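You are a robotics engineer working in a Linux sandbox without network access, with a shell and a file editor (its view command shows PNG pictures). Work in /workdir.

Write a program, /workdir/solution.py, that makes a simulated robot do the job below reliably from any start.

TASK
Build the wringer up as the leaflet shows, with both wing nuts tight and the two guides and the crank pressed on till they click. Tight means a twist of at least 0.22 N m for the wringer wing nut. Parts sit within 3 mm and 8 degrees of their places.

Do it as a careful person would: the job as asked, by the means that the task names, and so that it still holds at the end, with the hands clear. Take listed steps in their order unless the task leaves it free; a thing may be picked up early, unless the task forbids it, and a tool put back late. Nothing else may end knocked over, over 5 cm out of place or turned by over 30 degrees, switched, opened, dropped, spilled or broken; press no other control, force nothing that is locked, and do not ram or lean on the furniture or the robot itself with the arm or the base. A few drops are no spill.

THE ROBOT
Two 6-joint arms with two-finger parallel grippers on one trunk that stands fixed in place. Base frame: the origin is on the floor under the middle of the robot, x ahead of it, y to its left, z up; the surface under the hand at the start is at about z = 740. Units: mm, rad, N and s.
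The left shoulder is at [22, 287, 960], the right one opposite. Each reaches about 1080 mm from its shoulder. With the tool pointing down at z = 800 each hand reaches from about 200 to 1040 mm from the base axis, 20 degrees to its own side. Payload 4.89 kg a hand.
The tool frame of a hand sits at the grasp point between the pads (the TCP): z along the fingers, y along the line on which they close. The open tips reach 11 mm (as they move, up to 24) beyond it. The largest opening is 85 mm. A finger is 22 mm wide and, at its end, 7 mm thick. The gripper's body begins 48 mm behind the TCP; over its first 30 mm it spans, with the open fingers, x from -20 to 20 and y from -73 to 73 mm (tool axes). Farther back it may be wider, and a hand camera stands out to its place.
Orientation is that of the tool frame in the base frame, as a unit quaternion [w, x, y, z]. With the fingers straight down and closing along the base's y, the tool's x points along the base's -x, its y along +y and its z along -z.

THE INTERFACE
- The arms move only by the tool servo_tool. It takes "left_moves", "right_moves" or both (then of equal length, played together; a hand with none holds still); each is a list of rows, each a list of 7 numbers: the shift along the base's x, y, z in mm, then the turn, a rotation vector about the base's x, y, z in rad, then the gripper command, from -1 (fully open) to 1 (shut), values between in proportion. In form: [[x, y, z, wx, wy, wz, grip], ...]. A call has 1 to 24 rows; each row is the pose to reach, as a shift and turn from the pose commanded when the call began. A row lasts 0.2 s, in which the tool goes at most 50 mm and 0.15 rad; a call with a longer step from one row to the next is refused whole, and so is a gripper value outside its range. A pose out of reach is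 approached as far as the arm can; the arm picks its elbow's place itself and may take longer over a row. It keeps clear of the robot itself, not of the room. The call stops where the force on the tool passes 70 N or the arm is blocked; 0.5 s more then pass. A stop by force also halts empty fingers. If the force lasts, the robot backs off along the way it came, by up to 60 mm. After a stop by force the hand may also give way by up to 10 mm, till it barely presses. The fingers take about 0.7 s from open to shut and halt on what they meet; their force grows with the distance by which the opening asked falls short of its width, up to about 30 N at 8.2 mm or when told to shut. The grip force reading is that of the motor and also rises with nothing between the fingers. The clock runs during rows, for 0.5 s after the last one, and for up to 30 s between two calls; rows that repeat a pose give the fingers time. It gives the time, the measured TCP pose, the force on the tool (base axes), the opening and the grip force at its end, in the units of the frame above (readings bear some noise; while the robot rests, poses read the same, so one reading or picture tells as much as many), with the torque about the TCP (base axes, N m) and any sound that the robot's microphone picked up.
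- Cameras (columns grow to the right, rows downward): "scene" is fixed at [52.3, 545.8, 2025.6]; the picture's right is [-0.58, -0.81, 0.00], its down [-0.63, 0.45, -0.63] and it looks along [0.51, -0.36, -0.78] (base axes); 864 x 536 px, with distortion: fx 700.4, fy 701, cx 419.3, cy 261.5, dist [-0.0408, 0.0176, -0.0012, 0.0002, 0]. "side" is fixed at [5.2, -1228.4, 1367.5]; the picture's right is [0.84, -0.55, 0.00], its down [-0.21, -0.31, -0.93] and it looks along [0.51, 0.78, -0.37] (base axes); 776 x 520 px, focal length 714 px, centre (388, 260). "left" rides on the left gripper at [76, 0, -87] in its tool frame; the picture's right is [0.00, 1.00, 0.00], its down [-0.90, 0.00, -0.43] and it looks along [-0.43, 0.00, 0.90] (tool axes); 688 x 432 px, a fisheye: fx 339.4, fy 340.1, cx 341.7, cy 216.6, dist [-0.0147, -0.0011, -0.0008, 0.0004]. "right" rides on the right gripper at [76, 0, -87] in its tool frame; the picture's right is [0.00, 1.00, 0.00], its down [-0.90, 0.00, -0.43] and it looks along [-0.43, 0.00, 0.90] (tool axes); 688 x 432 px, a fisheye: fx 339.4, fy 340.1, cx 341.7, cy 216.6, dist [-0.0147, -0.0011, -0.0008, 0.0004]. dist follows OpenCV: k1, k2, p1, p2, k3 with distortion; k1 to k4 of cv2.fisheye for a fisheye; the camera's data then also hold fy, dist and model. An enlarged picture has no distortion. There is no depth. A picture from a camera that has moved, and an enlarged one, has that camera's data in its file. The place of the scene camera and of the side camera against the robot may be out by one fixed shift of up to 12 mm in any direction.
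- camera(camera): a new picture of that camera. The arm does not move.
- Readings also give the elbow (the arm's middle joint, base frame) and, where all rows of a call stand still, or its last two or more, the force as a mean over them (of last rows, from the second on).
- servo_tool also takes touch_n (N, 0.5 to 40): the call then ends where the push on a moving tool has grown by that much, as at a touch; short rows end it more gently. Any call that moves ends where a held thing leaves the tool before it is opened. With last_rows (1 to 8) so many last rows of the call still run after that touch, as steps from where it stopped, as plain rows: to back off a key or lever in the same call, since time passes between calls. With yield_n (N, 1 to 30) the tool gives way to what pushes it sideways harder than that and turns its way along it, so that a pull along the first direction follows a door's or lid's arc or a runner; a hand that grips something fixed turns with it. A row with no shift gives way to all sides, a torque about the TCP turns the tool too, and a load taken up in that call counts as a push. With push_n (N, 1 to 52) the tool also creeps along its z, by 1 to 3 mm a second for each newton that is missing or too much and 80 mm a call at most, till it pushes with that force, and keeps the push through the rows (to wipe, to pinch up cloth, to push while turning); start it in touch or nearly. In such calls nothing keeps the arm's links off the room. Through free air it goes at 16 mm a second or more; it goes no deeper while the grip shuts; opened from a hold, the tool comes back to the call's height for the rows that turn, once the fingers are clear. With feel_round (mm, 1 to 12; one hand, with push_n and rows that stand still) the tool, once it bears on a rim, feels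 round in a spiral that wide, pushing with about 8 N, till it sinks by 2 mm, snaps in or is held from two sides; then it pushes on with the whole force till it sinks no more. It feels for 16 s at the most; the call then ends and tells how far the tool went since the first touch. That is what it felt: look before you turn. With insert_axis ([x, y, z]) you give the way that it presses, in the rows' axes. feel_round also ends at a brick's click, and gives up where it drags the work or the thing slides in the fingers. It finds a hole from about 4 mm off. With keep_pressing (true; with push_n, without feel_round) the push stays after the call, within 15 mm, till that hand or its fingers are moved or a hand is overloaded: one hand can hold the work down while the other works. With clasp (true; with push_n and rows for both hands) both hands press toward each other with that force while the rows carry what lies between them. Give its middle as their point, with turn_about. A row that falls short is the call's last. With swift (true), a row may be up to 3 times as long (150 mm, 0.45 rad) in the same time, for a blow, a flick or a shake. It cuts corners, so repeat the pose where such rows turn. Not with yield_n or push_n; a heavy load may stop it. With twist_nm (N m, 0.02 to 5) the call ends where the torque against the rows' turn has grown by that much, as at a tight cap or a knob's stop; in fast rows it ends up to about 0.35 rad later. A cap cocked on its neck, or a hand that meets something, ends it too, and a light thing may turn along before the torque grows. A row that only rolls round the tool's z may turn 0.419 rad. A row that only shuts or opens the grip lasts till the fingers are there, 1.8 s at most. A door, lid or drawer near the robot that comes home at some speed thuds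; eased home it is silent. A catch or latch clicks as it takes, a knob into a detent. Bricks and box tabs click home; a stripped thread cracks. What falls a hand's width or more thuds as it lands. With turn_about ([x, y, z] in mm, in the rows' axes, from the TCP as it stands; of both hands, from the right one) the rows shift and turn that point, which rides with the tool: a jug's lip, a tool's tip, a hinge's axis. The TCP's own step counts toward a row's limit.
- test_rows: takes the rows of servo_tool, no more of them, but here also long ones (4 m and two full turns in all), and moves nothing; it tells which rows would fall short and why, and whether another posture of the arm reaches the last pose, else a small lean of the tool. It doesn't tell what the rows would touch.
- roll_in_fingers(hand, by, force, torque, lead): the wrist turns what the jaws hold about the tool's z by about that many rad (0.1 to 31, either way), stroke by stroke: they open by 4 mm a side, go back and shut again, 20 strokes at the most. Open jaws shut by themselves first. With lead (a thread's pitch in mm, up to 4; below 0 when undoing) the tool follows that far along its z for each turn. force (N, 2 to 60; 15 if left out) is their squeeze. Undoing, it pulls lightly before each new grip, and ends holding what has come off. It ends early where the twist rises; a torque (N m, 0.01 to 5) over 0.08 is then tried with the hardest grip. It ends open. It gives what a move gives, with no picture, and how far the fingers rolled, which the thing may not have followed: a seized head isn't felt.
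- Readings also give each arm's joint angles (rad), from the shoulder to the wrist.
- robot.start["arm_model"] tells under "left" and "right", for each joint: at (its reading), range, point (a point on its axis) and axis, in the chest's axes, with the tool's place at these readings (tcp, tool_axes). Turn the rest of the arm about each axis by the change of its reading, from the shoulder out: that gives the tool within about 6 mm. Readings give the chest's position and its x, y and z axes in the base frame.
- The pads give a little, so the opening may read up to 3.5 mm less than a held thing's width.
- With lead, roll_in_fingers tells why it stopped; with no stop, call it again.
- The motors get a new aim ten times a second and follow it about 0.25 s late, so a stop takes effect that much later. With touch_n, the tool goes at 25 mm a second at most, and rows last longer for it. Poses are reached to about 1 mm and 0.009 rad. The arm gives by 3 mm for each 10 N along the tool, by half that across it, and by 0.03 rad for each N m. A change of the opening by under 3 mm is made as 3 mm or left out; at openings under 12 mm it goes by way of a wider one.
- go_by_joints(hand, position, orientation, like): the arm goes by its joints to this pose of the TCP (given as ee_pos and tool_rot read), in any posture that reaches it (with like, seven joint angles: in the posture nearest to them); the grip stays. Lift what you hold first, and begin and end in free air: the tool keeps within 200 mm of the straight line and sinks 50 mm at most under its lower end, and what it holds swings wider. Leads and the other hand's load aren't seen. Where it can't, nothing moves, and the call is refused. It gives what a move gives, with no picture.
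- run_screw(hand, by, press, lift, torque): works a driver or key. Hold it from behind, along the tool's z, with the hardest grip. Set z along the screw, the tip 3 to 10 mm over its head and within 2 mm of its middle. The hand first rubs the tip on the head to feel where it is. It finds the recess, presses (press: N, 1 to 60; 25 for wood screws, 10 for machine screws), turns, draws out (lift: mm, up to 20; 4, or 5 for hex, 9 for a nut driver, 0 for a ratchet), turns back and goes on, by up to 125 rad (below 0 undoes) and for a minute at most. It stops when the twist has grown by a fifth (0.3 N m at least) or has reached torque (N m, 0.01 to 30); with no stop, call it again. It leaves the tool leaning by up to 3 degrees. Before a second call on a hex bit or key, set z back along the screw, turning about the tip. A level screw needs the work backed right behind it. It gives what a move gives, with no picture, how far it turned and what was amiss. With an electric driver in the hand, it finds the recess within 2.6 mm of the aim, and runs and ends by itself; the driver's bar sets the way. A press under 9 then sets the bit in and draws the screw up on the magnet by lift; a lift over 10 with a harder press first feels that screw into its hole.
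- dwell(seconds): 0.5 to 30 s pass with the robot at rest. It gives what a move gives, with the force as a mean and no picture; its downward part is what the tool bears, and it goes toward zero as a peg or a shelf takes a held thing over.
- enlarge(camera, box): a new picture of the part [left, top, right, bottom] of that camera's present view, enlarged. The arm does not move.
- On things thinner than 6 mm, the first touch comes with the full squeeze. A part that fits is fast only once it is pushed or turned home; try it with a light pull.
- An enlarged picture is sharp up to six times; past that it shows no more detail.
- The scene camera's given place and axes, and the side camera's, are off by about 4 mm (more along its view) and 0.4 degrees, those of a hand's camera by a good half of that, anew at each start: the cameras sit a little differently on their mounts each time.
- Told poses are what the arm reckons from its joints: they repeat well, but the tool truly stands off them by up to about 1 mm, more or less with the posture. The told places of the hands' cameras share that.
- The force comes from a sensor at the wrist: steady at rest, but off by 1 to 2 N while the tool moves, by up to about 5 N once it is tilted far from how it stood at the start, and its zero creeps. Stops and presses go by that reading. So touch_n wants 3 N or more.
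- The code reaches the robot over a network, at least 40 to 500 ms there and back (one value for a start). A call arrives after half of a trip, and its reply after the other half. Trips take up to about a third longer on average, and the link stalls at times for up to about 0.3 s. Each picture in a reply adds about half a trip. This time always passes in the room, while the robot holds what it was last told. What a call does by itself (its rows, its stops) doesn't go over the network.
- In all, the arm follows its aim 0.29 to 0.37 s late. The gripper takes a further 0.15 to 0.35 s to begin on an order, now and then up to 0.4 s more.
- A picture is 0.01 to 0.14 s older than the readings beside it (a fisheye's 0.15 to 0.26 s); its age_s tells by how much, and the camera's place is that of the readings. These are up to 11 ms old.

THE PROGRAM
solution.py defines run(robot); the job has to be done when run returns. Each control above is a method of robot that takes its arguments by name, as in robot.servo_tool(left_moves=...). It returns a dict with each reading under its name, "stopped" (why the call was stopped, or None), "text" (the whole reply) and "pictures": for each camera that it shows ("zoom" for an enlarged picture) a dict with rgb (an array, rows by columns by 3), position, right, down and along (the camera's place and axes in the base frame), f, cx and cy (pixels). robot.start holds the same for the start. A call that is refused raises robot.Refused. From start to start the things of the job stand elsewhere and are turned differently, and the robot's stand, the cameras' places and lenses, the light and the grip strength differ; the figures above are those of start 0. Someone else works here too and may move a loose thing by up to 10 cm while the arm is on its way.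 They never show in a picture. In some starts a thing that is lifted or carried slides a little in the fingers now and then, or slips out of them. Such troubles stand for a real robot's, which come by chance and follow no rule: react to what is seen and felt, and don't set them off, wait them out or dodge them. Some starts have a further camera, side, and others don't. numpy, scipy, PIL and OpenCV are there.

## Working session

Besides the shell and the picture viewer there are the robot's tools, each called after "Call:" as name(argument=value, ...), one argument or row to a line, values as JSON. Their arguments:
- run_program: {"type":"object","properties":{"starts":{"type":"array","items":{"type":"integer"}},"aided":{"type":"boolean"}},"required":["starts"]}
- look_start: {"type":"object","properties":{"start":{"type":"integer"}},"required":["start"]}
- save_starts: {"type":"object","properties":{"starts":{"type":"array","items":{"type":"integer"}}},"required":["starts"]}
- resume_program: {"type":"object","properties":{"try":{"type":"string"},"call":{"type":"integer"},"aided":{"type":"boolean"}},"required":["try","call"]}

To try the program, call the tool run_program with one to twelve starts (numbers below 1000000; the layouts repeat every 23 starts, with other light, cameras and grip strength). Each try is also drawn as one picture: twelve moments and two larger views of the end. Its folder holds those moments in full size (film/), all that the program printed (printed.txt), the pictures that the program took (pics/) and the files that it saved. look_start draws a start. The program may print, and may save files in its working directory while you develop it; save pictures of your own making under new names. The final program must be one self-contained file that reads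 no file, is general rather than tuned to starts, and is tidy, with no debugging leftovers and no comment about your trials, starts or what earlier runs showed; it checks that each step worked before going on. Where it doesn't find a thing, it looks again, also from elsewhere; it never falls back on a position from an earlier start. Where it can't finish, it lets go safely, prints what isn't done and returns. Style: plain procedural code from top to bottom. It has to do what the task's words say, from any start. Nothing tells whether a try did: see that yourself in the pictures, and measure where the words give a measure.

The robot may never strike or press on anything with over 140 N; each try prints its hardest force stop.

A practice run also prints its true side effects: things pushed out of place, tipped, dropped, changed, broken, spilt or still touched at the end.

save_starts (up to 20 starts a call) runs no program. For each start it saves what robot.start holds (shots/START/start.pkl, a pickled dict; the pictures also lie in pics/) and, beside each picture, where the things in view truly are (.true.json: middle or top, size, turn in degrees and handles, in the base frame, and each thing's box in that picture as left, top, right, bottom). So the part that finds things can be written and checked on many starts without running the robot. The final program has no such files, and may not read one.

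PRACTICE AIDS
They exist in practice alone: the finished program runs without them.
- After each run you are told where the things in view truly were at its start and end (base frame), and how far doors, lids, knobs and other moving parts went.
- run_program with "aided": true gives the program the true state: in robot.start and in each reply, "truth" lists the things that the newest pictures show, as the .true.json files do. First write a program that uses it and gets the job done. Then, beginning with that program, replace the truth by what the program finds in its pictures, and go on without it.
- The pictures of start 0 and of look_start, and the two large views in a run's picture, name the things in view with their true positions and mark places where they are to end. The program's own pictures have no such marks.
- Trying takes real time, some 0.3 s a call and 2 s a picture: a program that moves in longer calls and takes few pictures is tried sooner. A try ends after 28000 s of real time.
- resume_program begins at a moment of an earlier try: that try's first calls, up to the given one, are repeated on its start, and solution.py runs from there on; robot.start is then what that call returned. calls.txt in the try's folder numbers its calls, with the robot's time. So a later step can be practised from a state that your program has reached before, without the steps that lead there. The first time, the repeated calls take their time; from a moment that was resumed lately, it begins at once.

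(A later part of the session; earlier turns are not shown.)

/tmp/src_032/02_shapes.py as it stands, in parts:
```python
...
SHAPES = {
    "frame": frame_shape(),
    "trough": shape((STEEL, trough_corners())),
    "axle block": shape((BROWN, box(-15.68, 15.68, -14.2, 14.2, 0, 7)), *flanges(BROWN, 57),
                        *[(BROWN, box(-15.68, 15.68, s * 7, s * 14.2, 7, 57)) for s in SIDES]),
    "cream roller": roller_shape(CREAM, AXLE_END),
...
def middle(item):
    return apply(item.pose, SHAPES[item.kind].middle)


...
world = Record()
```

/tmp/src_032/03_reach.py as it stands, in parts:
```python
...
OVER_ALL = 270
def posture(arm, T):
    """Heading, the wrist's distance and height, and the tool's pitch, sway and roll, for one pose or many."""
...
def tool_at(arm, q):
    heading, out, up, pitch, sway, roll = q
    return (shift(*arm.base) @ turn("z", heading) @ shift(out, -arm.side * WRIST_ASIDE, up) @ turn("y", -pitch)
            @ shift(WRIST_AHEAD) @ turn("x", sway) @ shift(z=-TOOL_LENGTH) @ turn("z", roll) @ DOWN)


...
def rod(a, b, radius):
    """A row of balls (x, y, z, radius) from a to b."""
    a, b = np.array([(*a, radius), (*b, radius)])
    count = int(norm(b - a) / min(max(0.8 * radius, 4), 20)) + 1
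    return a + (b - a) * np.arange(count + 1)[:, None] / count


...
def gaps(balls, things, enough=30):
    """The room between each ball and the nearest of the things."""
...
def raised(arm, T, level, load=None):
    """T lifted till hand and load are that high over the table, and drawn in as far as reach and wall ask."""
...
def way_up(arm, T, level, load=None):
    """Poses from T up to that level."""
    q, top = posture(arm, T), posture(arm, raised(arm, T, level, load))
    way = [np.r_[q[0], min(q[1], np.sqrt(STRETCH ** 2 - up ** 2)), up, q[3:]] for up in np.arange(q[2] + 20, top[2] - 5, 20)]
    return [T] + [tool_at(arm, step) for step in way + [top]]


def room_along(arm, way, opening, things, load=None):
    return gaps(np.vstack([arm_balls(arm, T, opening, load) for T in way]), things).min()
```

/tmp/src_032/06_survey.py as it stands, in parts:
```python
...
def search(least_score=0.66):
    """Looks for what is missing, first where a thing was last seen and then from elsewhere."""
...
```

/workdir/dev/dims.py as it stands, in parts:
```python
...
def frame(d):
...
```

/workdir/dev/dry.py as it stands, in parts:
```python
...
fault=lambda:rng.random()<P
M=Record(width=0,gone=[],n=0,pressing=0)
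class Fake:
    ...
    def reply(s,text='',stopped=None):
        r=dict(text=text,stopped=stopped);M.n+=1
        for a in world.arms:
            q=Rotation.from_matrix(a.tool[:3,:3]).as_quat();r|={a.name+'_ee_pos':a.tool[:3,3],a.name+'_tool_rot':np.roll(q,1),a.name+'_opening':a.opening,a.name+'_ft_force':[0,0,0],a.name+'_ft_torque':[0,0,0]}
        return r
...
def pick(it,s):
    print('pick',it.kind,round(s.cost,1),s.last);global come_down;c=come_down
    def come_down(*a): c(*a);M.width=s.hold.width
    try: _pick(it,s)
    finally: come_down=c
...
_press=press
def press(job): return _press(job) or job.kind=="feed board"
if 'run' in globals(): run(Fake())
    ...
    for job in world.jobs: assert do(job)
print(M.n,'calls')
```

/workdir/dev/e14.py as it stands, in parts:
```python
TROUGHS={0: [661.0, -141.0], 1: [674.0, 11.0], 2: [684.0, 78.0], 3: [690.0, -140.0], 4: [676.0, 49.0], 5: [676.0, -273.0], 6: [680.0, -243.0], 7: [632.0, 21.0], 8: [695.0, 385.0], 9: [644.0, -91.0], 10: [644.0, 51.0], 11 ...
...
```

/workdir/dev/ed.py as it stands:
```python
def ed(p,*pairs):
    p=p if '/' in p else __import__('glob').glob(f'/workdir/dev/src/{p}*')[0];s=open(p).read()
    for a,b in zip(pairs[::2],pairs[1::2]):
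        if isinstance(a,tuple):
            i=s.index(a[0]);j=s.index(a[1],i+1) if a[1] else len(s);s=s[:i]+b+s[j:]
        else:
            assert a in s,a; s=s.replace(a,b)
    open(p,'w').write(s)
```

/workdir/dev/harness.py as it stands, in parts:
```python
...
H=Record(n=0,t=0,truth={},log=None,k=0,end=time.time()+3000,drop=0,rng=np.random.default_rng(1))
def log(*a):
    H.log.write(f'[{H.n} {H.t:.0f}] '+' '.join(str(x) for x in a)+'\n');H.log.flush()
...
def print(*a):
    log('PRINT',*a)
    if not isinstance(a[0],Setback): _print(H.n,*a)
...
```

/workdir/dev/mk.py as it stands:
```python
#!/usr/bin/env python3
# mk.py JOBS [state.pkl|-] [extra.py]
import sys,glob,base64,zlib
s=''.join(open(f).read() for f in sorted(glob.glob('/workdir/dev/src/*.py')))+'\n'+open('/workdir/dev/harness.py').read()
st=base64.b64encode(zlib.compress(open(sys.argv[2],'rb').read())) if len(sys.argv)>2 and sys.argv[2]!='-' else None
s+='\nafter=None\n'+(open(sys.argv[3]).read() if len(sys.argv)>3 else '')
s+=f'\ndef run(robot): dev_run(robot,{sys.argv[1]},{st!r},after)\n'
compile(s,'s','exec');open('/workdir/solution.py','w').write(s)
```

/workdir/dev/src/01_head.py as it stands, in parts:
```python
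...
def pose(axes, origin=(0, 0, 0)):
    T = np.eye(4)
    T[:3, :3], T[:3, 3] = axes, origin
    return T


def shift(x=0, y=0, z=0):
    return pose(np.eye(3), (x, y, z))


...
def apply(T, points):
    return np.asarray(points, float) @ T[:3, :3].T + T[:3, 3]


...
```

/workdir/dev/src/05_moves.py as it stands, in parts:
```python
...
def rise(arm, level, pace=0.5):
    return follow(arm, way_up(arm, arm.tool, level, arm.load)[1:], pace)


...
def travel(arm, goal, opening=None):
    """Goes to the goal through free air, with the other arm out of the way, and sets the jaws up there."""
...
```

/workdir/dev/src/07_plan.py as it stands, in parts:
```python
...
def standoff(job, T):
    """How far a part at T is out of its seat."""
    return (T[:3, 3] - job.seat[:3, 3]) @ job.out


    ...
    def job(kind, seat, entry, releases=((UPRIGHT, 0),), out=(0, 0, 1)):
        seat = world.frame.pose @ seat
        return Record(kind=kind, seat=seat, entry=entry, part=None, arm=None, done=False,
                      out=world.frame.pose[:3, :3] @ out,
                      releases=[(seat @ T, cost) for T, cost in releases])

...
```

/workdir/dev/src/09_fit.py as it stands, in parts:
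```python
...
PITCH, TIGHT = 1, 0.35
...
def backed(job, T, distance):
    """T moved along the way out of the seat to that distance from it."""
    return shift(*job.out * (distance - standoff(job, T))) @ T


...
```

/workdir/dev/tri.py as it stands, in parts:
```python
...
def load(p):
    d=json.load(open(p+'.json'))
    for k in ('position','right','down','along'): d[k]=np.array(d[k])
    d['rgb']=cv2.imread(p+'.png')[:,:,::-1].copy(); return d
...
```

```bash
cd /workdir/dev; cp -r src /tmp/src_033; cat > /tmp/edit2.py <<'EOF'
import sys; sys.path.insert(0,'/workdir/dev')
from ed import ed
ed('01','from scipy.spatial import ConvexHull','from scipy.ndimage import maximum_filter1d\nfrom scipy.spatial import ConvexHull')
ed('05',('def route(arm, goal):','def travel('),'''def clear_levels(arm, line):
    """For each pose of a line, the level over which it and those before it are clear of all that is known."""
    level, levels = 20 if world.surveyed else OVER_ALL, []
    for T in line:
        while level < OVER_ALL:
            column = way_up(arm, raised(arm, T, level, arm.load), OVER_ALL, arm.load)[::2]
            if room_along(arm, column, arm.opening if arm.load else 70, world.things, arm.load) > 25:
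                break
            level += 25
        levels.append(level)
    return levels


def route(arm, goal):
    """A way to the goal that keeps clear of all that is known. A load is kept low, so that it can't fall far."""
    a, b = posture(arm, arm.tool), posture(arm, goal)
    count = int(norm((b - a) / (2.5, 40, 50, 7, 7, 7))) + 2
    line = [shift(z=-400 if arm.load else 0) @ tool_at(arm, q) for q in np.linspace(a, b, count)]
    levels = maximum_filter1d(np.minimum(clear_levels(arm, line), clear_levels(arm, line[::-1])[::-1]), 3)
    up, down = way_up(arm, arm.tool, levels[0], arm.load), way_up(arm, goal, levels[-1], arm.load)
    return up[1:-1] + [raised(arm, T, level, arm.load) for T, level in zip(line, levels)] + down[-2::-1]


''')
ed('08','rise(arm, 60, 0.4)','rise(arm, 20, 0.4)')
ed('09','''        if "torque asked for" in reply["text"]:
            break
    job.left_at = backed(job, job.left_at, max(0, standoff(job, arm.tool @ inv(hold.tool))))
    tight = "torque asked for" in reply["text"] and standoff(job, job.left_at) < 3.5
''','''        turns = float(re.search(r"fingers rolled: (\\S+)", reply["text"])[1]) / (2 * np.pi)
        job.left_at = backed(job, job.left_at, max(0, standoff(job, job.left_at) - turns * PITCH))
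        if "torque asked for" in reply["text"]:
            break
    tight = "torque asked for" in reply["text"] and standoff(job, job.left_at) < 2.5
''')
ed('07','''    """Poses on free spots of the table where a part may be put down, and how cramped they are."""''',
'''    """Poses on free spots of the table where a part may be put down.

    Each has a cost for being cramped, out of the way, near the table's edge or beyond the frame.
    """''',
'0.1 * abs(grid[:, 0] - x0 - 140)','0.2 * abs(grid[:, 0] - x0 - 190)',
'''        detour = norm(spot[:2] - middle(item)[:2]) + abs(spot[1] - world.frame.pose[1, 3])
''','''        detour = norm(spot[:2] - middle(item)[:2]) + abs(spot[1] - world.frame.pose[1, 3])
        edge = min(spot[0] - x0, spot[1] - y0, y1 - spot[1], 190)
        beyond = gaps(rod(middle(item), spot[:3], 10), [world.frame]).min() < 0
        cost = detour / 400 + (190 - edge) / 50 + 1.5 * beyond
''','3 - room / 50 + 100 * doubt + detour / 400','cost + 3 - room / 50 + 100 * doubt')
EOF
python3 /tmp/edit2.py
python3 - <<'EOF'
s=open('/workdir/dev/dry.py').read()
s=s.replace('''def press(job): return _press(job) or job.kind=="feed board"''','''def press(job): return _press(job) or not fault()
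_route=route
def route(arm,goal):
    t0=time.time();w=_route(arm,goal);M.cpu=getattr(M,'cpu',0)+time.time()-t0
    if arm.load:
        P=np.array([[*(T@arm.load.grip)[:2,3],apply(T@arm.load.grip,SHAPES[arm.load.kind].corners)[:,2].min()-740] for T in [arm.tool]+w]);d=norm(np.diff(P,axis=0),axis=1);hi=P[1:,2]>110
        print('     from',P[0,:2].round(),'to',P[-1,:2].round(),'high mm',round(d[hi].sum()),'of',round(d.sum()),'min x high',P[1:,0][hi].min(initial=9999).round(),'top',P[:,2].max().round(),'rows',len(w))
    return w''').replace("print(M.n,'calls')","print(M.n,'calls',M.cpu)").replace("print('pick',it.kind,round(s.cost,1),s.last)","print('pick',it.kind,round(s.cost,1),s.last,end='')")
open('/workdir/dev/dry.py','w').write(s)
EOF
(timeout 550 python3 dry.py 7 > /tmp/d7.txt 2>&1 &  timeout 550 python3 dry.py 19 > /tmp/d19.txt 2>&1; wait); cat /tmp/d7.txt /tmp/d19.txt
```

```text
pick trough 0.5 True     from [632.  21.] to [850.  50.] high mm 435 of 619 min x high 682.0 top 245.0 rows 38
pick axle block 2.9 True     from [745.  56.] to [850. 169.] high mm 365 of 390 min x high 759.0 top 270.0 rows 12
pick axle block 3.1 True     from [ 687. -229.] to [850. -69.] high mm 295 of 462 min x high 795.0 top 270.0 rows 18
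pick cream roller 1.1 True     from [658. 380.] to [850.  50.] high mm 513 of 673 min x high 743.0 top 270.0 rows 23
pick red roller 1.1 True     from [732. 380.] to [850.  50.] high mm 506 of 661 min x high 791.0 top 270.0 rows 34
pick pressure block 6.3 False     from [ 976. -167.] to [ 765. -210.] high mm 0 of 287 min x high 9999.0 top 70.0 rows 13
pick pressure block 1.7 True     from [ 765. -210.] to [850. 169.] high mm 563 of 613 min x high 779.0 top 270.0 rows 18
pick pressure block 13.6 False     from [1018.   28.] to [ 885. -430.] high mm 0 of 581 min x high 9999.0 top 95.0 rows 18
pick pressure block 1.5 True     from [ 885. -430.] to [850. -69.] high mm 349 of 563 min x high 850.0 top 270.0 rows 15
pick spring 4.4 False     from [ 912. -282.] to [ 765. -210.] high mm 0 of 164 min x high 9999.0 top 20.0 rows 7
pick spring 1.2 True     from [ 765. -210.] to [850. 169.] high mm 581 of 606 min x high 779.0 top 270.0 rows 16
pick spring 1.0 True     from [ 785. -290.] to [850. -69.] high mm 286 of 438 min x high 829.0 top 270.0 rows 13
pick yoke 0.3 True     from [820. 414.] to [850.  50.] high mm 413 of 575 min x high 850.0 top 270.0 rows 29
pick wing nut 5.3 False     from [ 715. -124.] to [705. 170.] high mm 0 of 301 min x high 9999.0 top 25.0 rows 26
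pick wing nut 0.1 True     from [705. 170.] to [827. 169.] high mm 309 of 367 min x high 720.0 top 270.0 rows 21
pick wing nut 6.4 False     from [ 639. -108.] to [ 805. -250.] high mm 0 of 258 min x high 9999.0 top 46.0 rows 25
pick wing nut 2.3 True     from [ 805. -250.] to [873. -69.] high mm 335 of 404 min x high 837.0 top 270.0 rows 13
pick feed board 5.6 True     from [927. 287.] to [794.  50.] high mm 570 of 650 min x high 794.0 top 270.0 rows 27
pick guide 5.4 False     from [ 745. -319.] to [ 885. -430.] high mm 0 of 257 min x high 9999.0 top 71.0 rows 21
pick guide 4.2 False     from [ 798. -337.] to [ 765. -270.] high mm 0 of 76 min x high 9999.0 top 22.0 rows 19
pick guide 0.4 True     from [ 765. -270.] to [794. 135.] high mm 594 of 700 min x high 794.0 top 270.0 rows 21
pick guide 0.5 True     from [ 885. -430.] to [794. -35.] high mm 426 of 648 min x high 794.0 top 245.0 rows 21
pick crank 8.1 False     from [ 797. -135.] to [ 786. -247.] high mm 0 of 264 min x high 9999.0 top 95.0 rows 25
pick crank 1.3 True     from [ 786. -247.] to [ 850. -120.] high mm 0 of 236 min x high 9999.0 top 70.0 rows 27
375 calls 5.107826232910156
pick trough 0.4 True     from [674. -29.] to [ 850. -100.] high mm 452 of 632 min x high 674.0 top 270.0 rows 28
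pick axle block 4.9 True     from [ 702. -402.] to [850.  19.] high mm 572 of 664 min x high 763.0 top 270.0 rows 19
pick axle block 4.2 True     from [1008. -246.] to [ 850. -219.] high mm 353 of 433 min x high 850.0 top 270.0 rows 14
pick cream roller 1.0 True     from [658. 229.] to [ 850. -100.] high mm 518 of 674 min x high 739.0 top 270.0 rows 21
pick red roller 1.2 True     from [732. 230.] to [ 850. -100.] high mm 573 of 657 min x high 760.0 top 270.0 rows 20
pick pressure block 1.7 True     from [ 701. -266.] to [850.  19.] high mm 434 of 518 min x high 736.0 top 270.0 rows 15
pick pressure block 2.1 True     from [1045. -436.] to [ 850. -219.] high mm 374 of 504 min x high 850.0 top 270.0 rows 17
pick spring 1.0 True     from [ 635. -246.] to [850.  19.] high mm 356 of 553 min x high 776.0 top 270.0 rows 14
pick spring 0.8 True     from [ 642. -297.] to [ 850. -219.] high mm 312 of 446 min x high 747.0 top 270.0 rows 12
pick yoke 1.4 True     from [866. 307.] to [ 850. -100.] high mm 572 of 630 min x high 850.0 top 270.0 rows 16
pick wing nut 6.6 False     from [ 645. -339.] to [ 765. -540.] high mm 0 of 236 min x high 9999.0 top 25.0 rows 23
pick wing nut 7.6 False     from [ 659. -145.] to [ 666. -100.] high mm 0 of 67 min x high 9999.0 top 24.0 rows 13
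pick wing nut 0.7 True     from [ 665. -100.] to [827.  19.] high mm 336 of 396 min x high 728.0 top 270.0 rows 11
pick wing nut 0.1 True     from [ 765. -540.] to [ 873. -219.] high mm 304 of 535 min x high 854.0 top 270.0 rows 19
pick feed board 16.4 False     from [1009. -108.] to [865. 160.] high mm 561 of 741 min x high 865.0 top 270.0 rows 29
pick feed board 5.6 True     from [865. 160.] to [ 794. -100.] high mm 542 of 606 min x high 794.0 top 270.0 rows 28
pick guide 4.3 False     from [ 845. -414.] to [ 765. -440.] high mm 0 of 85 min x high 9999.0 top 22.0 rows 19
pick guide 8.7 False     from [ 907. -306.] to [ 881. -523.] high mm 0 of 309 min x high 9999.0 top 70.0 rows 23
pick guide 4.3 False     from [ 881. -523.] to [ 865. -520.] high mm 0 of 53 min x high 9999.0 top 21.0 rows 18
pick guide 0.4 True     from [ 865. -520.] to [794. -15.] high mm 646 of 799 min x high 794.0 top 270.0 rows 23
pick guide 0.4 True     from [ 765. -440.] to [ 794. -185.] high mm 392 of 527 min x high 792.0 top 245.0 rows 18
pick crank 8.0 False     from [ 799. -262.] to [ 772. -402.] high mm 0 of 197 min x high 9999.0 top 45.0 rows 22
pick crank 1.3 True     from [ 772. -402.] to [ 850. -270.] high mm 0 of 254 min x high 9999.0 top 70.0 rows 31
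350 calls 4.471666097640991
```

```bash
cd /workdir/dev; head -1 e14.py > e17.py; cat >> e17.py <<'EOF'
DROPS=(0,2,6,18)
_do=do
def do(job):
    if not H.k:
        c=[t['centre'][:2] for t in world.robot.start['truth'] if 'trough' in t['name']][0];L=min(TROUGHS,key=lambda i:norm(np.subtract(TROUGHS[i],c)))
        H.k=1;H.rng=np.random.default_rng(int(time.time())+L);H.drop=.25*(L in DROPS)
    return _do(job)
EOF
./mk.py 'range(16)' - e17.py
```

```text
(no output)
```

Call:
run_program(
  starts=[96,99,103,111,123,110,115,117,121],
  aided=true,
)

```text
start 96: the program ran to its end; ended at 1502 s after 728 calls; force stops 0; side effects: none; picture: runs/034_start96/film.png
truly, at the start (base frame, mm): drip trough middle [676.0, 49.0, 752.0], turned -92.0 degrees; forked axle block middle [739.0, -197.0, 768.0], turned -146.0 degrees; forked axle block middle [771.0, -355.0, 768.0], turned 157.0 degrees; cream driven roller middle [658.0, 366.0, 766.0], turned 180.0 degrees; red top roller middle [732.0, 380.0, 766.0], turned 0.0 degrees; pale pressure block middle [748.0, 14.0, 760.0], turned 174.0 degrees; pale pressure block middle [648.0, -85.0, 760.0], turned -88.0 degrees; steel coil spring middle [740.0, -261.0, 756.0], turned 49.0 degrees; steel coil spring middle [864.0, -349.0, 756.0], turned -95.0 degrees; green top yoke middle [834.0, 342.0, 746.0], turned -91.0 degrees; beech feed board middle [944.0, 320.0, 746.0], turned 75.0 degrees; wringer wing nut middle [822.0, -117.0, 748.0], turned 118.0 degrees; wringer wing nut middle [914.0, -154.0, 748.0], turned -63.0 degrees; black cloth guide middle [903.0, -422.0, 751.0], turned 120.0 degrees; black cloth guide middle [980.0, -341.0, 751.0], turned 148.0 degrees; wringer crank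 middle [1018.0, -130.0, 753.0], turned 12.0 degrees
truly, at the end (base frame, mm): drip trough middle [681.0, 49.0, 752.0], turned -86.0 degrees; forked axle block middle [805.0, -170.0, 769.0], turned -91.0 degrees; forked axle block middle [771.0, -355.0, 768.0], turned 157.0 degrees; cream driven roller middle [658.0, 366.0, 766.0], turned 180.0 degrees; red top roller middle [732.0, 380.0, 766.0], turned 0.0 degrees; pale pressure block middle [804.0, -289.0, 760.0], turned 70.0 degrees; pale pressure block middle [844.0, -103.0, 766.0], turned -26.0 degrees; steel coil spring middle [740.0, -261.0, 756.0], turned 49.0 degrees; steel coil spring middle [864.0, -349.0, 756.0], turned -95.0 degrees; green top yoke middle [847.0, 396.0, 746.0], turned -94.0 degrees; beech feed board middle [944.0, 320.0, 746.0], turned 75.0 degrees; wringer wing nut middle [828.0, -116.0, 747.0], turned 122.0 degrees; wringer wing nut middle [914.0, -154.0, 748.0], turned -63.0 degrees; black cloth guide middle [903.0, -422.0, 751.0], turned 120.0 degrees; black cloth guide middle [980.0, -341.0, 751.0], turned 148.0 degrees; wringer crank middle [844.0, -250.0, 753.0], turned 0.0 degrees
726 FAILED 0 trough
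728 real 1597 cpu 310

start 99: the program ran to its end; ended at 1894 s after 734 calls; force stops 0; side effects: none; picture: runs/034_start99/film.png
truly, at the start (base frame, mm): drip trough middle [632.0, 21.0, 752.0], turned -93.0 degrees; forked axle block middle [745.0, 56.0, 768.0], turned 110.0 degrees; forked axle block middle [687.0, -229.0, 768.0], turned -22.0 degrees; cream driven roller middle [658.0, 366.0, 766.0], turned 180.0 degrees; red top roller middle [732.0, 380.0, 766.0], turned 0.0 degrees; pale pressure block middle [1016.0, 29.0, 760.0], turned -18.0 degrees; pale pressure block middle [976.0, -167.0, 760.0], turned -4.0 degrees; steel coil spring middle [912.0, -282.0, 756.0], turned 3.0 degrees; steel coil spring middle [785.0, -290.0, 756.0], turned 98.0 degrees; green top yoke middle [820.0, 414.0, 746.0], turned -88.0 degrees; beech feed board middle [927.0, 287.0, 746.0], turned 98.0 degrees; wringer wing nut middle [630.0, -105.0, 748.0], turned -110.0 degrees; wringer wing nut middle [707.0, -129.0, 748.0], turned -60.0 degrees; black cloth guide middle [732.0, -329.0, 751.0], turned -144.0 degrees; black cloth guide middle [786.0, -348.0, 751.0], turned -136.0 degrees; wringer crank middle [839.0, -164.0, 753.0], turned 16.0 degrees
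truly, at the end (base frame, mm): drip trough middle [850.0, 50.0, 764.0], turned 90.0 degrees; forked axle block middle [850.0, 169.0, 849.0], turned 90.0 degrees; forked axle block middle [850.0, -69.0, 849.0], turned -90.0 degrees; cream driven roller middle [850.0, 37.0, 835.0], turned 180.0 degrees; red top roller middle [850.0, 51.0, 875.0], turned 180.0 degrees; pale pressure block middle [850.0, -69.0, 901.0], turned -90.0 degrees; pale pressure block middle [850.0, 169.0, 901.0], turned 90.0 degrees; steel coil spring middle [848.0, -68.0, 926.0], turned 6.0 degrees; steel coil spring middle [849.0, 169.0, 926.0], turned 128.0 degrees; green top yoke middle [850.0, 51.0, 950.0], turned 90.0 degrees; beech feed board middle [794.0, 50.0, 844.0], turned 90.0 degrees; wringer wing nut middle [873.0, -69.0, 965.0], turned -140.0 degrees; wringer wing nut middle [827.0, 169.0, 965.0], turned -169.0 degrees; black cloth guide middle [794.0, 135.0, 867.0], turned -44.0 degrees; black cloth guide middle [794.0, -35.0, 867.0], turned 41.0 degrees; wringer crank middle [850.0, -135.0, 802.0], turned 177.0 degrees
734 real 1863 cpu 63

start 103: the program ran to its end; ended at 1915 s after 698 calls; force stops 0; side effects: none; picture: runs/034_start103/film.png
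truly, at the start (base frame, mm): drip trough middle [690.0, 71.0, 752.0], turned -88.0 degrees; forked axle block middle [740.0, -441.0, 768.0], turned -25.0 degrees; forked axle block middle [678.0, -68.0, 768.0], turned -165.0 degrees; cream driven roller middle [658.0, 366.0, 766.0], turned 180.0 degrees; red top roller middle [732.0, 380.0, 766.0], turned 0.0 degrees; pale pressure block middle [991.0, -35.0, 760.0], turned -130.0 degrees; pale pressure block middle [953.0, -285.0, 760.0], turned -111.0 degrees; steel coil spring middle [727.0, -331.0, 756.0], turned 178.0 degrees; steel coil spring middle [861.0, -303.0, 756.0], turned -81.0 degrees; green top yoke middle [916.0, 389.0, 746.0], turned -176.0 degrees; beech feed board middle [999.0, 176.0, 746.0], turned -85.0 degrees; wringer wing nut middle [870.0, -109.0, 748.0], turned 165.0 degrees; wringer wing nut middle [701.0, -149.0, 748.0], turned 147.0 degrees; black cloth guide middle [637.0, -157.0, 751.0], turned 172.0 degrees; black cloth guide middle [1059.0, -55.0, 751.0], turned -144.0 degrees; wringer crank middle [851.0, -209.0, 753.0], turned 10.0 degrees
truly, at the end (base frame, mm): drip trough middle [851.0, 50.0, 764.0], turned 90.0 degrees; forked axle block middle [850.0, -69.0, 849.0], turned -90.0 degrees; forked axle block middle [850.0, 169.0, 849.0], turned -90.0 degrees; cream driven roller middle [850.0, 38.0, 835.0], turned -180.0 degrees; red top roller middle [851.0, 51.0, 875.0], turned 180.0 degrees; pale pressure block middle [850.0, -69.0, 901.0], turned -90.0 degrees; pale pressure block middle [850.0, 169.0, 901.0], turned -90.0 degrees; steel coil spring middle [848.0, 169.0, 926.0], turned -134.0 degrees; steel coil spring middle [848.0, -69.0, 926.0], turned -80.0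 degrees; green top yoke middle [850.0, 49.0, 950.0], turned 90.0 degrees; beech feed board middle [794.0, 49.0, 844.0], turned 90.0 degrees; wringer wing nut middle [873.0, -69.0, 965.0], turned -24.0 degrees; wringer wing nut middle [827.0, 169.0, 965.0], turned 71.0 degrees; black cloth guide middle [794.0, 135.0, 867.0], turned -47.0 degrees; black cloth guide middle [794.0, -35.0, 867.0], turned -27.0 degrees; wringer crank middle [851.0, -135.0, 802.0], turned 179.0 degrees
698 real 1734 cpu 58

start 111: the program ran to its end; ended at 1546 s after 677 calls; force stops 0; side effects: none; picture: runs/034_start111/film.png
truly, at the start (base frame, mm): drip trough middle [674.0, -29.0, 752.0], turned 35.0 degrees; forked axle block middle [1008.0, -246.0, 768.0], turned -95.0 degrees; forked axle block middle [702.0, -402.0, 768.0], turned 38.0 degrees; cream driven roller middle [658.0, 216.0, 766.0], turned 180.0 degrees; red top roller middle [732.0, 230.0, 766.0], turned 0.0 degrees; pale pressure block middle [701.0, -266.0, 760.0], turned -155.0 degrees; pale pressure block middle [1045.0, -436.0, 760.0], turned -54.0 degrees; steel coil spring middle [635.0, -246.0, 756.0], turned 32.0 degrees; steel coil spring middle [642.0, -297.0, 756.0], turned 53.0 degrees; green top yoke middle [866.0, 307.0, 746.0], turned -77.0 degrees; beech feed board middle [1013.0, -111.0, 746.0], turned -129.0 degrees; wringer wing nut middle [639.0, -346.0, 748.0], turned -40.0 degrees; wringer wing nut middle [668.0, -146.0, 748.0], turned 84.0 degrees; black cloth guide middle [915.0, -292.0, 751.0], turned 61.0 degrees; black cloth guide middle [834.0, -426.0, 751.0], turned -134.0 degrees; wringer crank middle [824.0, -307.0, 753.0], turned -10.0 degrees
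truly, at the end (base frame, mm): drip trough middle [849.0, -100.0, 764.0], turned 90.0 degrees; forked axle block middle [850.0, -218.0, 849.0], turned -90.0 degrees; forked axle block middle [850.0, 20.0, 849.0], turned 90.0 degrees; cream driven roller middle [850.0, -112.0, 835.0], turned 180.0 degrees; red top roller middle [851.0, -99.0, 875.0], turned 0.0 degrees; pale pressure block middle [850.0, 19.0, 901.0], turned -90.0 degrees; pale pressure block middle [849.0, -219.0, 901.0], turned -90.0 degrees; steel coil spring middle [849.0, 19.0, 926.0], turned 78.0 degrees; steel coil spring middle [849.0, -219.0, 926.0], turned 52.0 degrees; green top yoke middle [850.0, -100.0, 950.0], turned -90.0 degrees; beech feed board middle [794.0, -100.0, 844.0], turned 90.0 degrees; wringer wing nut middle [873.0, -219.0, 965.0], turned -123.0 degrees; wringer wing nut middle [827.0, 19.0, 965.0], turned 35.0 degrees; black cloth guide middle [794.0, -185.0, 867.0], turned -84.0 degrees; black cloth guide middle [794.0, -15.0, 867.0], turned -29.0 degrees; wringer crank middle [850.0, -284.0, 802.0], turned 1.0 degrees
677 real 1518 cpu 59

start 123: the program ran to its end; ended at 1595 s after 673 calls; force stops 0; side effects: none; picture: runs/034_start123/film.png
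truly, at the start (base frame, mm): drip trough middle [695.0, 385.0, 752.0], turned -71.0 degrees; forked axle block middle [715.0, 158.0, 768.0], turned 103.0 degrees; forked axle block middle [646.0, -81.0, 768.0], turned -8.0 degrees; cream driven roller middle [658.0, 666.0, 766.0], turned 180.0 degrees; red top roller middle [732.0, 680.0, 766.0], turned 0.0 degrees; pale pressure block middle [741.0, -45.0, 760.0], turned -39.0 degrees; pale pressure block middle [935.0, 412.0, 760.0], turned -22.0 degrees; steel coil spring middle [733.0, 100.0, 756.0], turned -131.0 degrees; steel coil spring middle [631.0, 18.0, 756.0], turned -139.0 degrees; green top yoke middle [812.0, 664.0, 746.0], turned -87.0 degrees; beech feed board middle [904.0, 781.0, 746.0], turned 82.0 degrees; wringer wing nut middle [1020.0, 295.0, 748.0], turned -134.0 degrees; wringer wing nut middle [1016.0, -15.0, 748.0], turned 70.0 degrees; black cloth guide middle [640.0, 246.0, 751.0], turned 47.0 degrees; black cloth guide middle [781.0, 81.0, 751.0], turned 155.0 degrees; wringer crank middle [896.0, 97.0, 753.0], turned -27.0 degrees
truly, at the end (base frame, mm): drip trough middle [851.0, 350.0, 764.0], turned 90.0 degrees; forked axle block middle [850.0, 470.0, 849.0], turned 90.0 degrees; forked axle block middle [850.0, 232.0, 849.0], turned 90.0 degrees; cream driven roller middle [850.0, 338.0, 835.0], turned 180.0 degrees; red top roller middle [851.0, 352.0, 875.0], turned 0.0 degrees; pale pressure block middle [850.0, 231.0, 901.0], turned -90.0 degrees; pale pressure block middle [850.0, 469.0, 901.0], turned -90.0 degrees; steel coil spring middle [851.0, 231.0, 926.0], turned -112.0 degrees; steel coil spring middle [848.0, 469.0, 926.0], turned -110.0 degrees; green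 top yoke middle [851.0, 350.0, 950.0], turned -90.0 degrees; beech feed board middle [793.0, 350.0, 844.0], turned 90.0 degrees; wringer wing nut middle [873.0, 231.0, 965.0], turned 53.0 degrees; wringer wing nut middle [827.0, 469.0, 965.0], turned 63.0 degrees; black cloth guide middle [794.0, 265.0, 867.0], turned 166.0 degrees; black cloth guide middle [794.0, 435.0, 867.0], turned 165.0 degrees; wringer crank middle [850.0, 165.0, 802.0], turned 177.0 degrees
673 real 1530 cpu 63

start 110: the program ran to its end; ended at 2757 s after 1399 calls; force stops 0; side effects: wringer yoke is still touched; picture: runs/034_start110/film.png
truly, at the start (base frame, mm): drip trough middle [681.0, -46.0, 752.0], turned -70.0 degrees; forked axle block middle [718.0, -183.0, 768.0], turned 123.0 degrees; forked axle block middle [654.0, -483.0, 768.0], turned -74.0 degrees; cream driven roller middle [658.0, 366.0, 766.0], turned 180.0 degrees; red top roller middle [732.0, 380.0, 766.0], turned 0.0 degrees; pale pressure block middle [685.0, 171.0, 760.0], turned -84.0 degrees; pale pressure block middle [871.0, -150.0, 760.0], turned 114.0 degrees; steel coil spring middle [675.0, -406.0, 756.0], turned -16.0 degrees; steel coil spring middle [997.0, -285.0, 756.0], turned 171.0 degrees; green top yoke middle [815.0, 341.0, 746.0], turned -94.0 degrees; beech feed board middle [955.0, 417.0, 746.0], turned 124.0 degrees; wringer wing nut middle [739.0, -327.0, 748.0], turned 24.0 degrees; wringer wing nut middle [713.0, -246.0, 748.0], turned -159.0 degrees; black cloth guide middle [800.0, -287.0, 751.0], turned 132.0 degrees; black cloth guide middle [800.0, -372.0, 751.0], turned 56.0 degrees; wringer crank middle [978.0, -190.0, 753.0], turned -21.0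 degrees
truly, at the end (base frame, mm): drip trough middle [849.0, 51.0, 764.0], turned 90.0 degrees; forked axle block middle [850.0, 169.0, 849.0], turned -90.0 degrees; forked axle block middle [850.0, -69.0, 849.0], turned -90.0 degrees; cream driven roller middle [850.0, 38.0, 835.0], turned 180.0 degrees; red top roller middle [851.0, 50.0, 875.0], turned -180.0 degrees; pale pressure block middle [850.0, 169.0, 901.0], turned -90.0 degrees; pale pressure block middle [850.0, -69.0, 901.0], turned -90.0 degrees; steel coil spring middle [848.0, 169.0, 926.0], turned 23.0 degrees; steel coil spring middle [848.0, -69.0, 926.0], turned 22.0 degrees; green top yoke middle [850.0, 50.0, 972.0], turned -90.0 degrees; beech feed board middle [938.0, 510.0, 746.0], turned 132.0 degrees; wringer wing nut middle [741.0, -327.0, 747.0], turned 34.0 degrees; wringer wing nut middle [710.0, -245.0, 747.0], turned -160.0 degrees; black cloth guide middle [800.0, -287.0, 751.0], turned 132.0 degrees; black cloth guide middle [800.0, -372.0, 751.0], turned 56.0 degrees; wringer crank middle [978.0, -190.0, 753.0], turned -21.0 degrees
1399 [('dev_run', 2054), ('do', 2080), ('do', 1908), ('<genexpr>', 1908), ('advance', 1840), ('fit', 1727), ('slide_in', 1666), ('wiggle', 1653), ('bring', 780)] TimeoutError()
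1399 real 3001 cpu 125

start 115: the program ran to its end; ended at 2911 s after 1177 calls; force stops 1, the hardest at 85 N; side effects: wringer lower was dropped, not set down; wringer yoke was dropped, not set down; wringer upper was dropped, not set down; picture: runs/034_start115/film.png
truly, at the start (base frame, mm): drip trough middle [661.0, -141.0, 752.0], turned -128.0 degrees; forked axle block middle [623.0, -443.0, 768.0], turned -36.0 degrees; forked axle block middle [736.0, -375.0, 768.0], turned -90.0 degrees; cream driven roller middle [658.0, 216.0, 766.0], turned 180.0 degrees; red top roller middle [732.0, 230.0, 766.0], turned 0.0 degrees; pale pressure block middle [650.0, -588.0, 760.0], turned 0.0 degrees; pale pressure block middle [640.0, -296.0, 760.0], turned 146.0 degrees; steel coil spring middle [838.0, -505.0, 756.0], turned -66.0 degrees; steel coil spring middle [736.0, -609.0, 756.0], turned 119.0 degrees; green top yoke middle [855.0, 189.0, 746.0], turned -100.0 degrees; beech feed board middle [973.0, 87.0, 746.0], turned -90.0 degrees; wringer wing nut middle [721.0, -486.0, 748.0], turned -129.0 degrees; wringer wing nut middle [704.0, -268.0, 748.0], turned 29.0 degrees; black cloth guide middle [1088.0, -178.0, 751.0], turned 150.0 degrees; black cloth guide middle [871.0, -576.0, 751.0], turned 166.0 degrees; wringer crank middle [836.0, -311.0, 753.0], turned 17.0 degrees
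truly, at the end (base frame, mm): drip trough middle [850.0, -101.0, 764.0], turned -90.0 degrees; forked axle block middle [851.0, 19.0, 849.0], turned -90.0 degrees; forked axle block middle [851.0, -219.0, 849.0], turned 90.0 degrees; cream driven roller middle [732.0, -27.0, 760.0], turned -17.0 degrees; red top roller middle [851.0, -101.0, 835.0], turned 0.0 degrees; pale pressure block middle [849.0, -219.0, 898.0], turned 90.0 degrees; pale pressure block middle [849.0, 19.0, 898.0], turned 90.0 degrees; steel coil spring middle [849.0, 19.0, 924.0], turned -50.0 degrees; steel coil spring middle [849.0, -219.0, 924.0], turned -22.0 degrees; green top yoke middle [810.0, -109.0, 846.0], turned -90.0 degrees; beech feed board middle [974.0, 88.0, 746.0], turned -95.0 degrees; wringer wing nut middle [721.0, -486.0, 748.0], turned -129.0 degrees; wringer wing nut middle [704.0, -268.0, 748.0], turned 29.0 degrees; black cloth guide middle [829.0, -409.0, 756.0], turned -110.0 degrees; black cloth guide middle [871.0, -576.0, 751.0], turned 166.0 degrees; wringer crank middle [836.0, -309.0, 753.0], turned 14.0 degrees
1175 no yoke can be got at
1175 FAILED 9 yoke
1177 real 2600 cpu 186

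start 117: the program ran to its end; ended at 1285 s after 734 calls; force stops 0; side effects: none; picture: runs/034_start117/film.png
truly, at the start (base frame, mm): drip trough middle [684.0, 78.0, 752.0], turned 38.0 degrees; forked axle block middle [719.0, -336.0, 768.0], turned -113.0 degrees; forked axle block middle [735.0, -487.0, 768.0], turned 105.0 degrees; cream driven roller middle [658.0, 316.0, 766.0], turned 180.0 degrees; red top roller middle [732.0, 330.0, 766.0], turned 0.0 degrees; pale pressure block middle [964.0, -488.0, 760.0], turned -32.0 degrees; pale pressure block middle [751.0, -113.0, 760.0], turned 13.0 degrees; steel coil spring middle [689.0, -255.0, 756.0], turned -175.0 degrees; steel coil spring middle [780.0, -239.0, 756.0], turned -78.0 degrees; green top yoke middle [884.0, 406.0, 746.0], turned 110.0 degrees; beech feed board middle [1030.0, 88.0, 746.0], turned -161.0 degrees; wringer wing nut middle [938.0, -344.0, 748.0], turned -109.0 degrees; wringer wing nut middle [621.0, -186.0, 748.0], turned 158.0 degrees; black cloth guide middle [1019.0, -159.0, 751.0], turned -110.0 degrees; black cloth guide middle [896.0, -330.0, 751.0], turned -94.0 degrees; wringer crank middle [875.0, -203.0, 753.0], turned 16.0 degrees
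truly, at the end (base frame, mm): drip trough middle [850.0, 0.0, 764.0], turned -90.0 degrees; forked axle block middle [850.0, 119.0, 850.0], turned -90.0 degrees; forked axle block middle [787.0, -52.0, 780.0], turned -176.0 degrees; cream driven roller middle [658.0, 316.0, 766.0], turned 180.0 degrees; red top roller middle [732.0, 330.0, 766.0], turned 0.0 degrees; pale pressure block middle [964.0, -488.0, 760.0], turned -32.0 degrees; pale pressure block middle [764.0, -370.0, 760.0], turned -50.0 degrees; steel coil spring middle [689.0, -255.0, 756.0], turned -175.0 degrees; steel coil spring middle [764.0, -231.0, 756.0], turned -158.0 degrees; green top yoke middle [884.0, 406.0, 746.0], turned 110.0 degrees; beech feed board middle [1032.0, 135.0, 746.0], turned 174.0 degrees; wringer wing nut middle [938.0, -344.0, 748.0], turned -109.0 degrees; wringer wing nut middle [621.0, -186.0, 748.0], turned 158.0 degrees; black cloth guide middle [1019.0, -159.0, 751.0], turned -110.0 degrees; black cloth guide middle [896.0, -330.0, 751.0], turned -94.0 degrees; wringer crank middle [885.0, -231.0, 773.0], turned 40.0 degrees
732 FAILED 2 axle block
734 real 1322 cpu 143

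start 121: the program ran to its end; ended at 1058 s after 596 calls; force stops 0; side effects: none; picture: runs/034_start121/film.png
truly, at the start (base frame, mm): drip trough middle [680.0, -243.0, 752.0], turned 77.0 degrees; forked axle block middle [777.0, -521.0, 768.0], turned -89.0 degrees; forked axle block middle [968.0, -372.0, 768.0], turned 151.0 degrees; cream driven roller middle [658.0, 166.0, 766.0], turned 180.0 degrees; red top roller middle [732.0, 180.0, 766.0], turned 0.0 degrees; pale pressure block middle [775.0, -677.0, 760.0], turned -87.0 degrees; pale pressure block middle [637.0, -436.0, 760.0], turned -150.0 degrees; steel coil spring middle [965.0, -441.0, 756.0], turned -156.0 degrees; steel coil spring middle [650.0, -377.0, 756.0], turned -159.0 degrees; green top yoke middle [836.0, 155.0, 746.0], turned -93.0 degrees; beech feed board middle [939.0, 178.0, 746.0], turned 104.0 degrees; wringer wing nut middle [700.0, -619.0, 748.0], turned -132.0 degrees; wringer wing nut middle [864.0, -563.0, 748.0], turned 25.0 degrees; black cloth guide middle [698.0, -421.0, 751.0], turned -29.0 degrees; black cloth guide middle [935.0, -497.0, 751.0], turned -149.0 degrees; wringer crank middle [858.0, -402.0, 753.0], turned 16.0 degrees
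truly, at the end (base frame, mm): drip trough middle [704.0, -242.0, 752.0], turned 78.0 degrees; forked axle block middle [777.0, -521.0, 768.0], turned -89.0 degrees; forked axle block middle [968.0, -372.0, 768.0], turned 151.0 degrees; cream driven roller middle [658.0, 166.0, 766.0], turned 180.0 degrees; red top roller middle [732.0, 180.0, 766.0], turned 0.0 degrees; pale pressure block middle [775.0, -677.0, 760.0], turned -87.0 degrees; pale pressure block middle [736.0, -372.0, 756.0], turned 179.0 degrees; steel coil spring middle [965.0, -441.0, 756.0], turned -156.0 degrees; steel coil spring middle [770.0, -435.0, 756.0], turned -173.0 degrees; green top yoke middle [836.0, 155.0, 746.0], turned -93.0 degrees; beech feed board middle [939.0, 178.0, 746.0], turned 104.0 degrees; wringer wing nut middle [700.0, -619.0, 748.0], turned -132.0 degrees; wringer wing nut middle [864.0, -563.0, 748.0], turned 25.0 degrees; black cloth guide middle [850.0, -476.0, 756.0], turned 134.0 degrees; black cloth guide middle [935.0, -497.0, 751.0], turned -149.0 degrees; wringer crank middle [859.0, -402.0, 753.0], turned 16.0 degrees
594 FAILED 0 trough
596 real 1030 cpu 78
```

```bash
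cd /workdir
cat > dev/ev.sh <<'EOF'
#!/bin/bash
# ev.sh RUN_START [from] [to]: events only
r=${1%%_*}; s=${1#*_}
awk -F'[][ ]' -v a=${2:-0} -v b=${3:-99999} '$2>=a && $2<=b' /workdir/runs/$(printf %03d $r)_start$s/log.txt | grep -E "=====|PICK|SHOVE|PRINT|DROP" | sed -e 's/^\[\([0-9]*\) [0-9]*\]/\1/' -e 's/ \[\[.*//' -e 's/PRINT //' -e 's/  */ /g' -e 's/\. / /g' -e 's/\.\]/]/g' -e 's/\[ /[/g'
EOF
cat > dev/seg.sh <<'EOF'
#!/bin/bash
# seg.sh RUN_START from to [width]
r=${1%%_*}; s=${1#*_}
awk -F'[][ ]' -v a=$2 -v b=$3 '$2>=a && $2<=b' /workdir/runs/$(printf %03d $r)_start$s/log.txt | sed -e 's/stopped in row \([0-9]*\) ([a-z]* hand)://' -e "s/servo {'touch_n': \([0-9.]*\)}/t\1/" -e 's/, / /g' -e 's/  */ /g' -e 's/\[ /[/g' -e 's/ \]/]/g' -e 's/array//g' -e 's/^\[\([0-9]*\) [0-9]*\]/\1/' -e 's/ M \[[^]]*\]//' -e 's/; the commanded.*//' | cut -c1-${4:-200}
EOF
chmod +x dev/*.sh; dev/ev.sh 34_96
```

```text
54 the trough is not where it was
76 the trough is not where it was
102 ===== 0 trough
102 PICK crank [1018 -131 754] right 14.2 k 0
123 PICK trough [675 49 752] left 0.5 k 0
138 the trough slipped out of the fingers
145 PICK pressure block [747 16 761] right 6.0 k 0
166 PICK pressure block [648 -84 761] right 5.0 k 0
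182 PICK pressure block [726 -110 761] right 5.2 k 0
192 the pressure block slipped out of the fingers
199 PICK pressure block [726 -111 761] right 5.2 k 0
218 PICK pressure block [786 -150 761] right 4.6 k 0
235 PICK pressure block [765 -130 761] right 4.5 k 0
251 PICK pressure block [765 -130 761] right 4.5 k 0
267 PICK pressure block [765 -130 761] left 4.7 k 0
290 PICK pressure block [765 -129 761] left 4.7 k 0
309 PICK pressure block [765 -130 761] right 4.9 k 0
328 PICK pressure block [765 -130 761] right 5.0 k 0
344 PICK pressure block [765 -130 761] right 5.1 k 0
360 PICK pressure block [765 -130 761] right 5.1 k 0
376 PICK pressure block [765 -130 761] left 5.4 k 0
395 PICK pressure block [765 -130 761] left 5.4 k 0
405 the pressure block slipped out of the fingers
416 the pressure block is not where it was
457 the pressure block is not where it was
474 the pressure block is not where it was
497 PICK yoke [833 344 746] left 3.6 k 0
518 PICK axle block [738 -196 768] right 6.3 k 0
540 PICK axle block [805 -170 768] right 6.1 k 0
556 PICK axle block [806 -170 768] right 6.1 k 0
572 PICK axle block [805 -170 768] right 6.2 k 0
588 PICK axle block [805 -170 768] right 6.2 k 0
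604 PICK axle block [805 -170 768] right 6.2 k 0
620 PICK axle block [805 -170 768] right 6.2 k 0
636 PICK axle block [805 -170 768] left 6.5 k 0
656 PICK axle block [806 -170 768] left 6.5 k 0
672 PICK axle block [805 -170 768] right 7.0 k 0
692 PICK axle block [805 -170 768] right 7.0 k 0
708 PICK axle block [805 -170 768] right 7.2 k 0
726 FAILED 0 trough
728 real 1597 cpu 310
```

```bash
cd /workdir; dev/seg.sh 34_96 123 146; grep -n "trough" runs/034_start96/log.txt | head -12 | cut -c1-200; ls runs/034_start96/v01[34]* runs/034_start96/v04[01]*
```

```text
123 measure crank 0.84 [1. 0.98] [-0.34 -0.24 -0. 0. 0. -0.06] true [0.6 -0.3 0.8]
123 PICK trough [675. 49. 752.] left 0.5 k 0 [[-2.0 7.0 -70.0] [2.0 -7.0 104.0]]
131 measure trough 0.99 [1. 0.99] [1.42 -1.2 -0. 0. 0. 0.1] true [-0. -0.7 -0.1]
132 t5 [676.5 47.1 770.2] F [-0.7 -0.1 -0.3] w 65.2 
133 measure trough 0.9 [1. 0.95] [-0.15 -0.37 -0. -0. 0. -0.21] true [-0.2 -1.1 -0.1]
134 t5 [675.3 46.8 766.1] F [-0.3 0.0 -0.2] w 65.2 
135 shut 54.9
136 take 0.83 [0.5 -0.06 0.07 0.01 -0. 0.09] w 54.9 true [-0.3 -0.9 -0.1]
138 servo {} [690.1 45.0 838.8] F [-0.7 0.0 -0.8] w 40.9 the held thing left the tool
138 PRINT the trough slipped out of the fingers
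143 recognise ['cream roller' 'trough'] 0.8 ('trough' ([681. 49. 752.]) ([0.2 0.2 -0.1]) ([0. 0. 1.])) 
143 missing []
145 recognise ['trough'] 0.72 ('trough' ([680. 49. 764.]) ([-1.1 -0.1 12.]) ([0.01 -0.5 0.87])) LEAN
145 measure trough 0.76 [1. 0.98] [-7.12 -0.74 13.68 -2.05 29.62 0.] true [-1.1 -0.1 12.]
145 PICK pressure block [747. 16. 761.] right 6.0 k 0 [[-12.0 -16.0 54.0] [-4.0 -20.0 78.0] [0.0 10.0 89.0] [10.0 -3.0 -16.0]]
12:[45 111] recognise ['cream roller', 'trough'] 0.7 ('trough', array([674.,  50., 752.]), array([-1.6,  1.4, -0.1]), array([0., 0., 1.])) 
20:[54 123] recognise ['trough'] 0.58 ('trough', array([682.,  48., 752.]), array([ 5.6, -0.6, -0.1]), array([0., 0., 1.])) 
21:[54 123] measure trough 0.22 [1.  0.9] [0. 0. 0. 0. 0. 0.] true [-1.6  1.4 -0.1]
22:[54 123] PRINT the trough is not where it was
25:[65 156] recognise ['cream roller', 'trough'] 0.8 ('trough', array([676.,  49., 752.]), array([-0.3,  0.4, -0.1]), array([0., 0., 1.])) 
26:[66 156] recognise ['cream roller', 'trough'] 0.86 ('cream roller', array([658., 368., 766.]), array([-0.1,  2.1, -0. ]), array([-0.,  1.,  0.])) 
35:[76 166] recognise ['trough'] 0.66 ('trough', array([687.,  49., 752.]), array([11. , -0.2, -0.1]), array([0., 0., 1.])) 
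36:[76 166] measure trough 0.24 [1.   0.92] [0. 0. 0. 0. 0. 0.] true [-0.3  0.4 -0.1]
37:[76 166] PRINT the trough is not where it was
44:[90 202] recognise ['cream roller', 'trough'] 0 None 
45:[90 202] missing ['trough', 'wing nut', 'guide']
46:[95 214] recognise ['cream roller', 'trough'] 0.69 ('trough', array([679.,  51., 752.]), array([ 2.9,  2.2, -0.1]), array([ 0., -0.,  1.])) 
runs/034_start96/v0131_m.jpg
runs/034_start96/v0133_m.jpg
runs/034_start96/v0136_t.jpg
runs/034_start96/v0143_r.jpg
runs/034_start96/v0145_m.jpg
runs/034_start96/v0145_r.jpg
runs/034_start96/v0400_m.jpg
runs/034_start96/v0403_t.jpg
runs/034_start96/v0414_r.jpg
runs/034_start96/v0416_m.jpg
runs/034_start96/v0416_r.jpg
```

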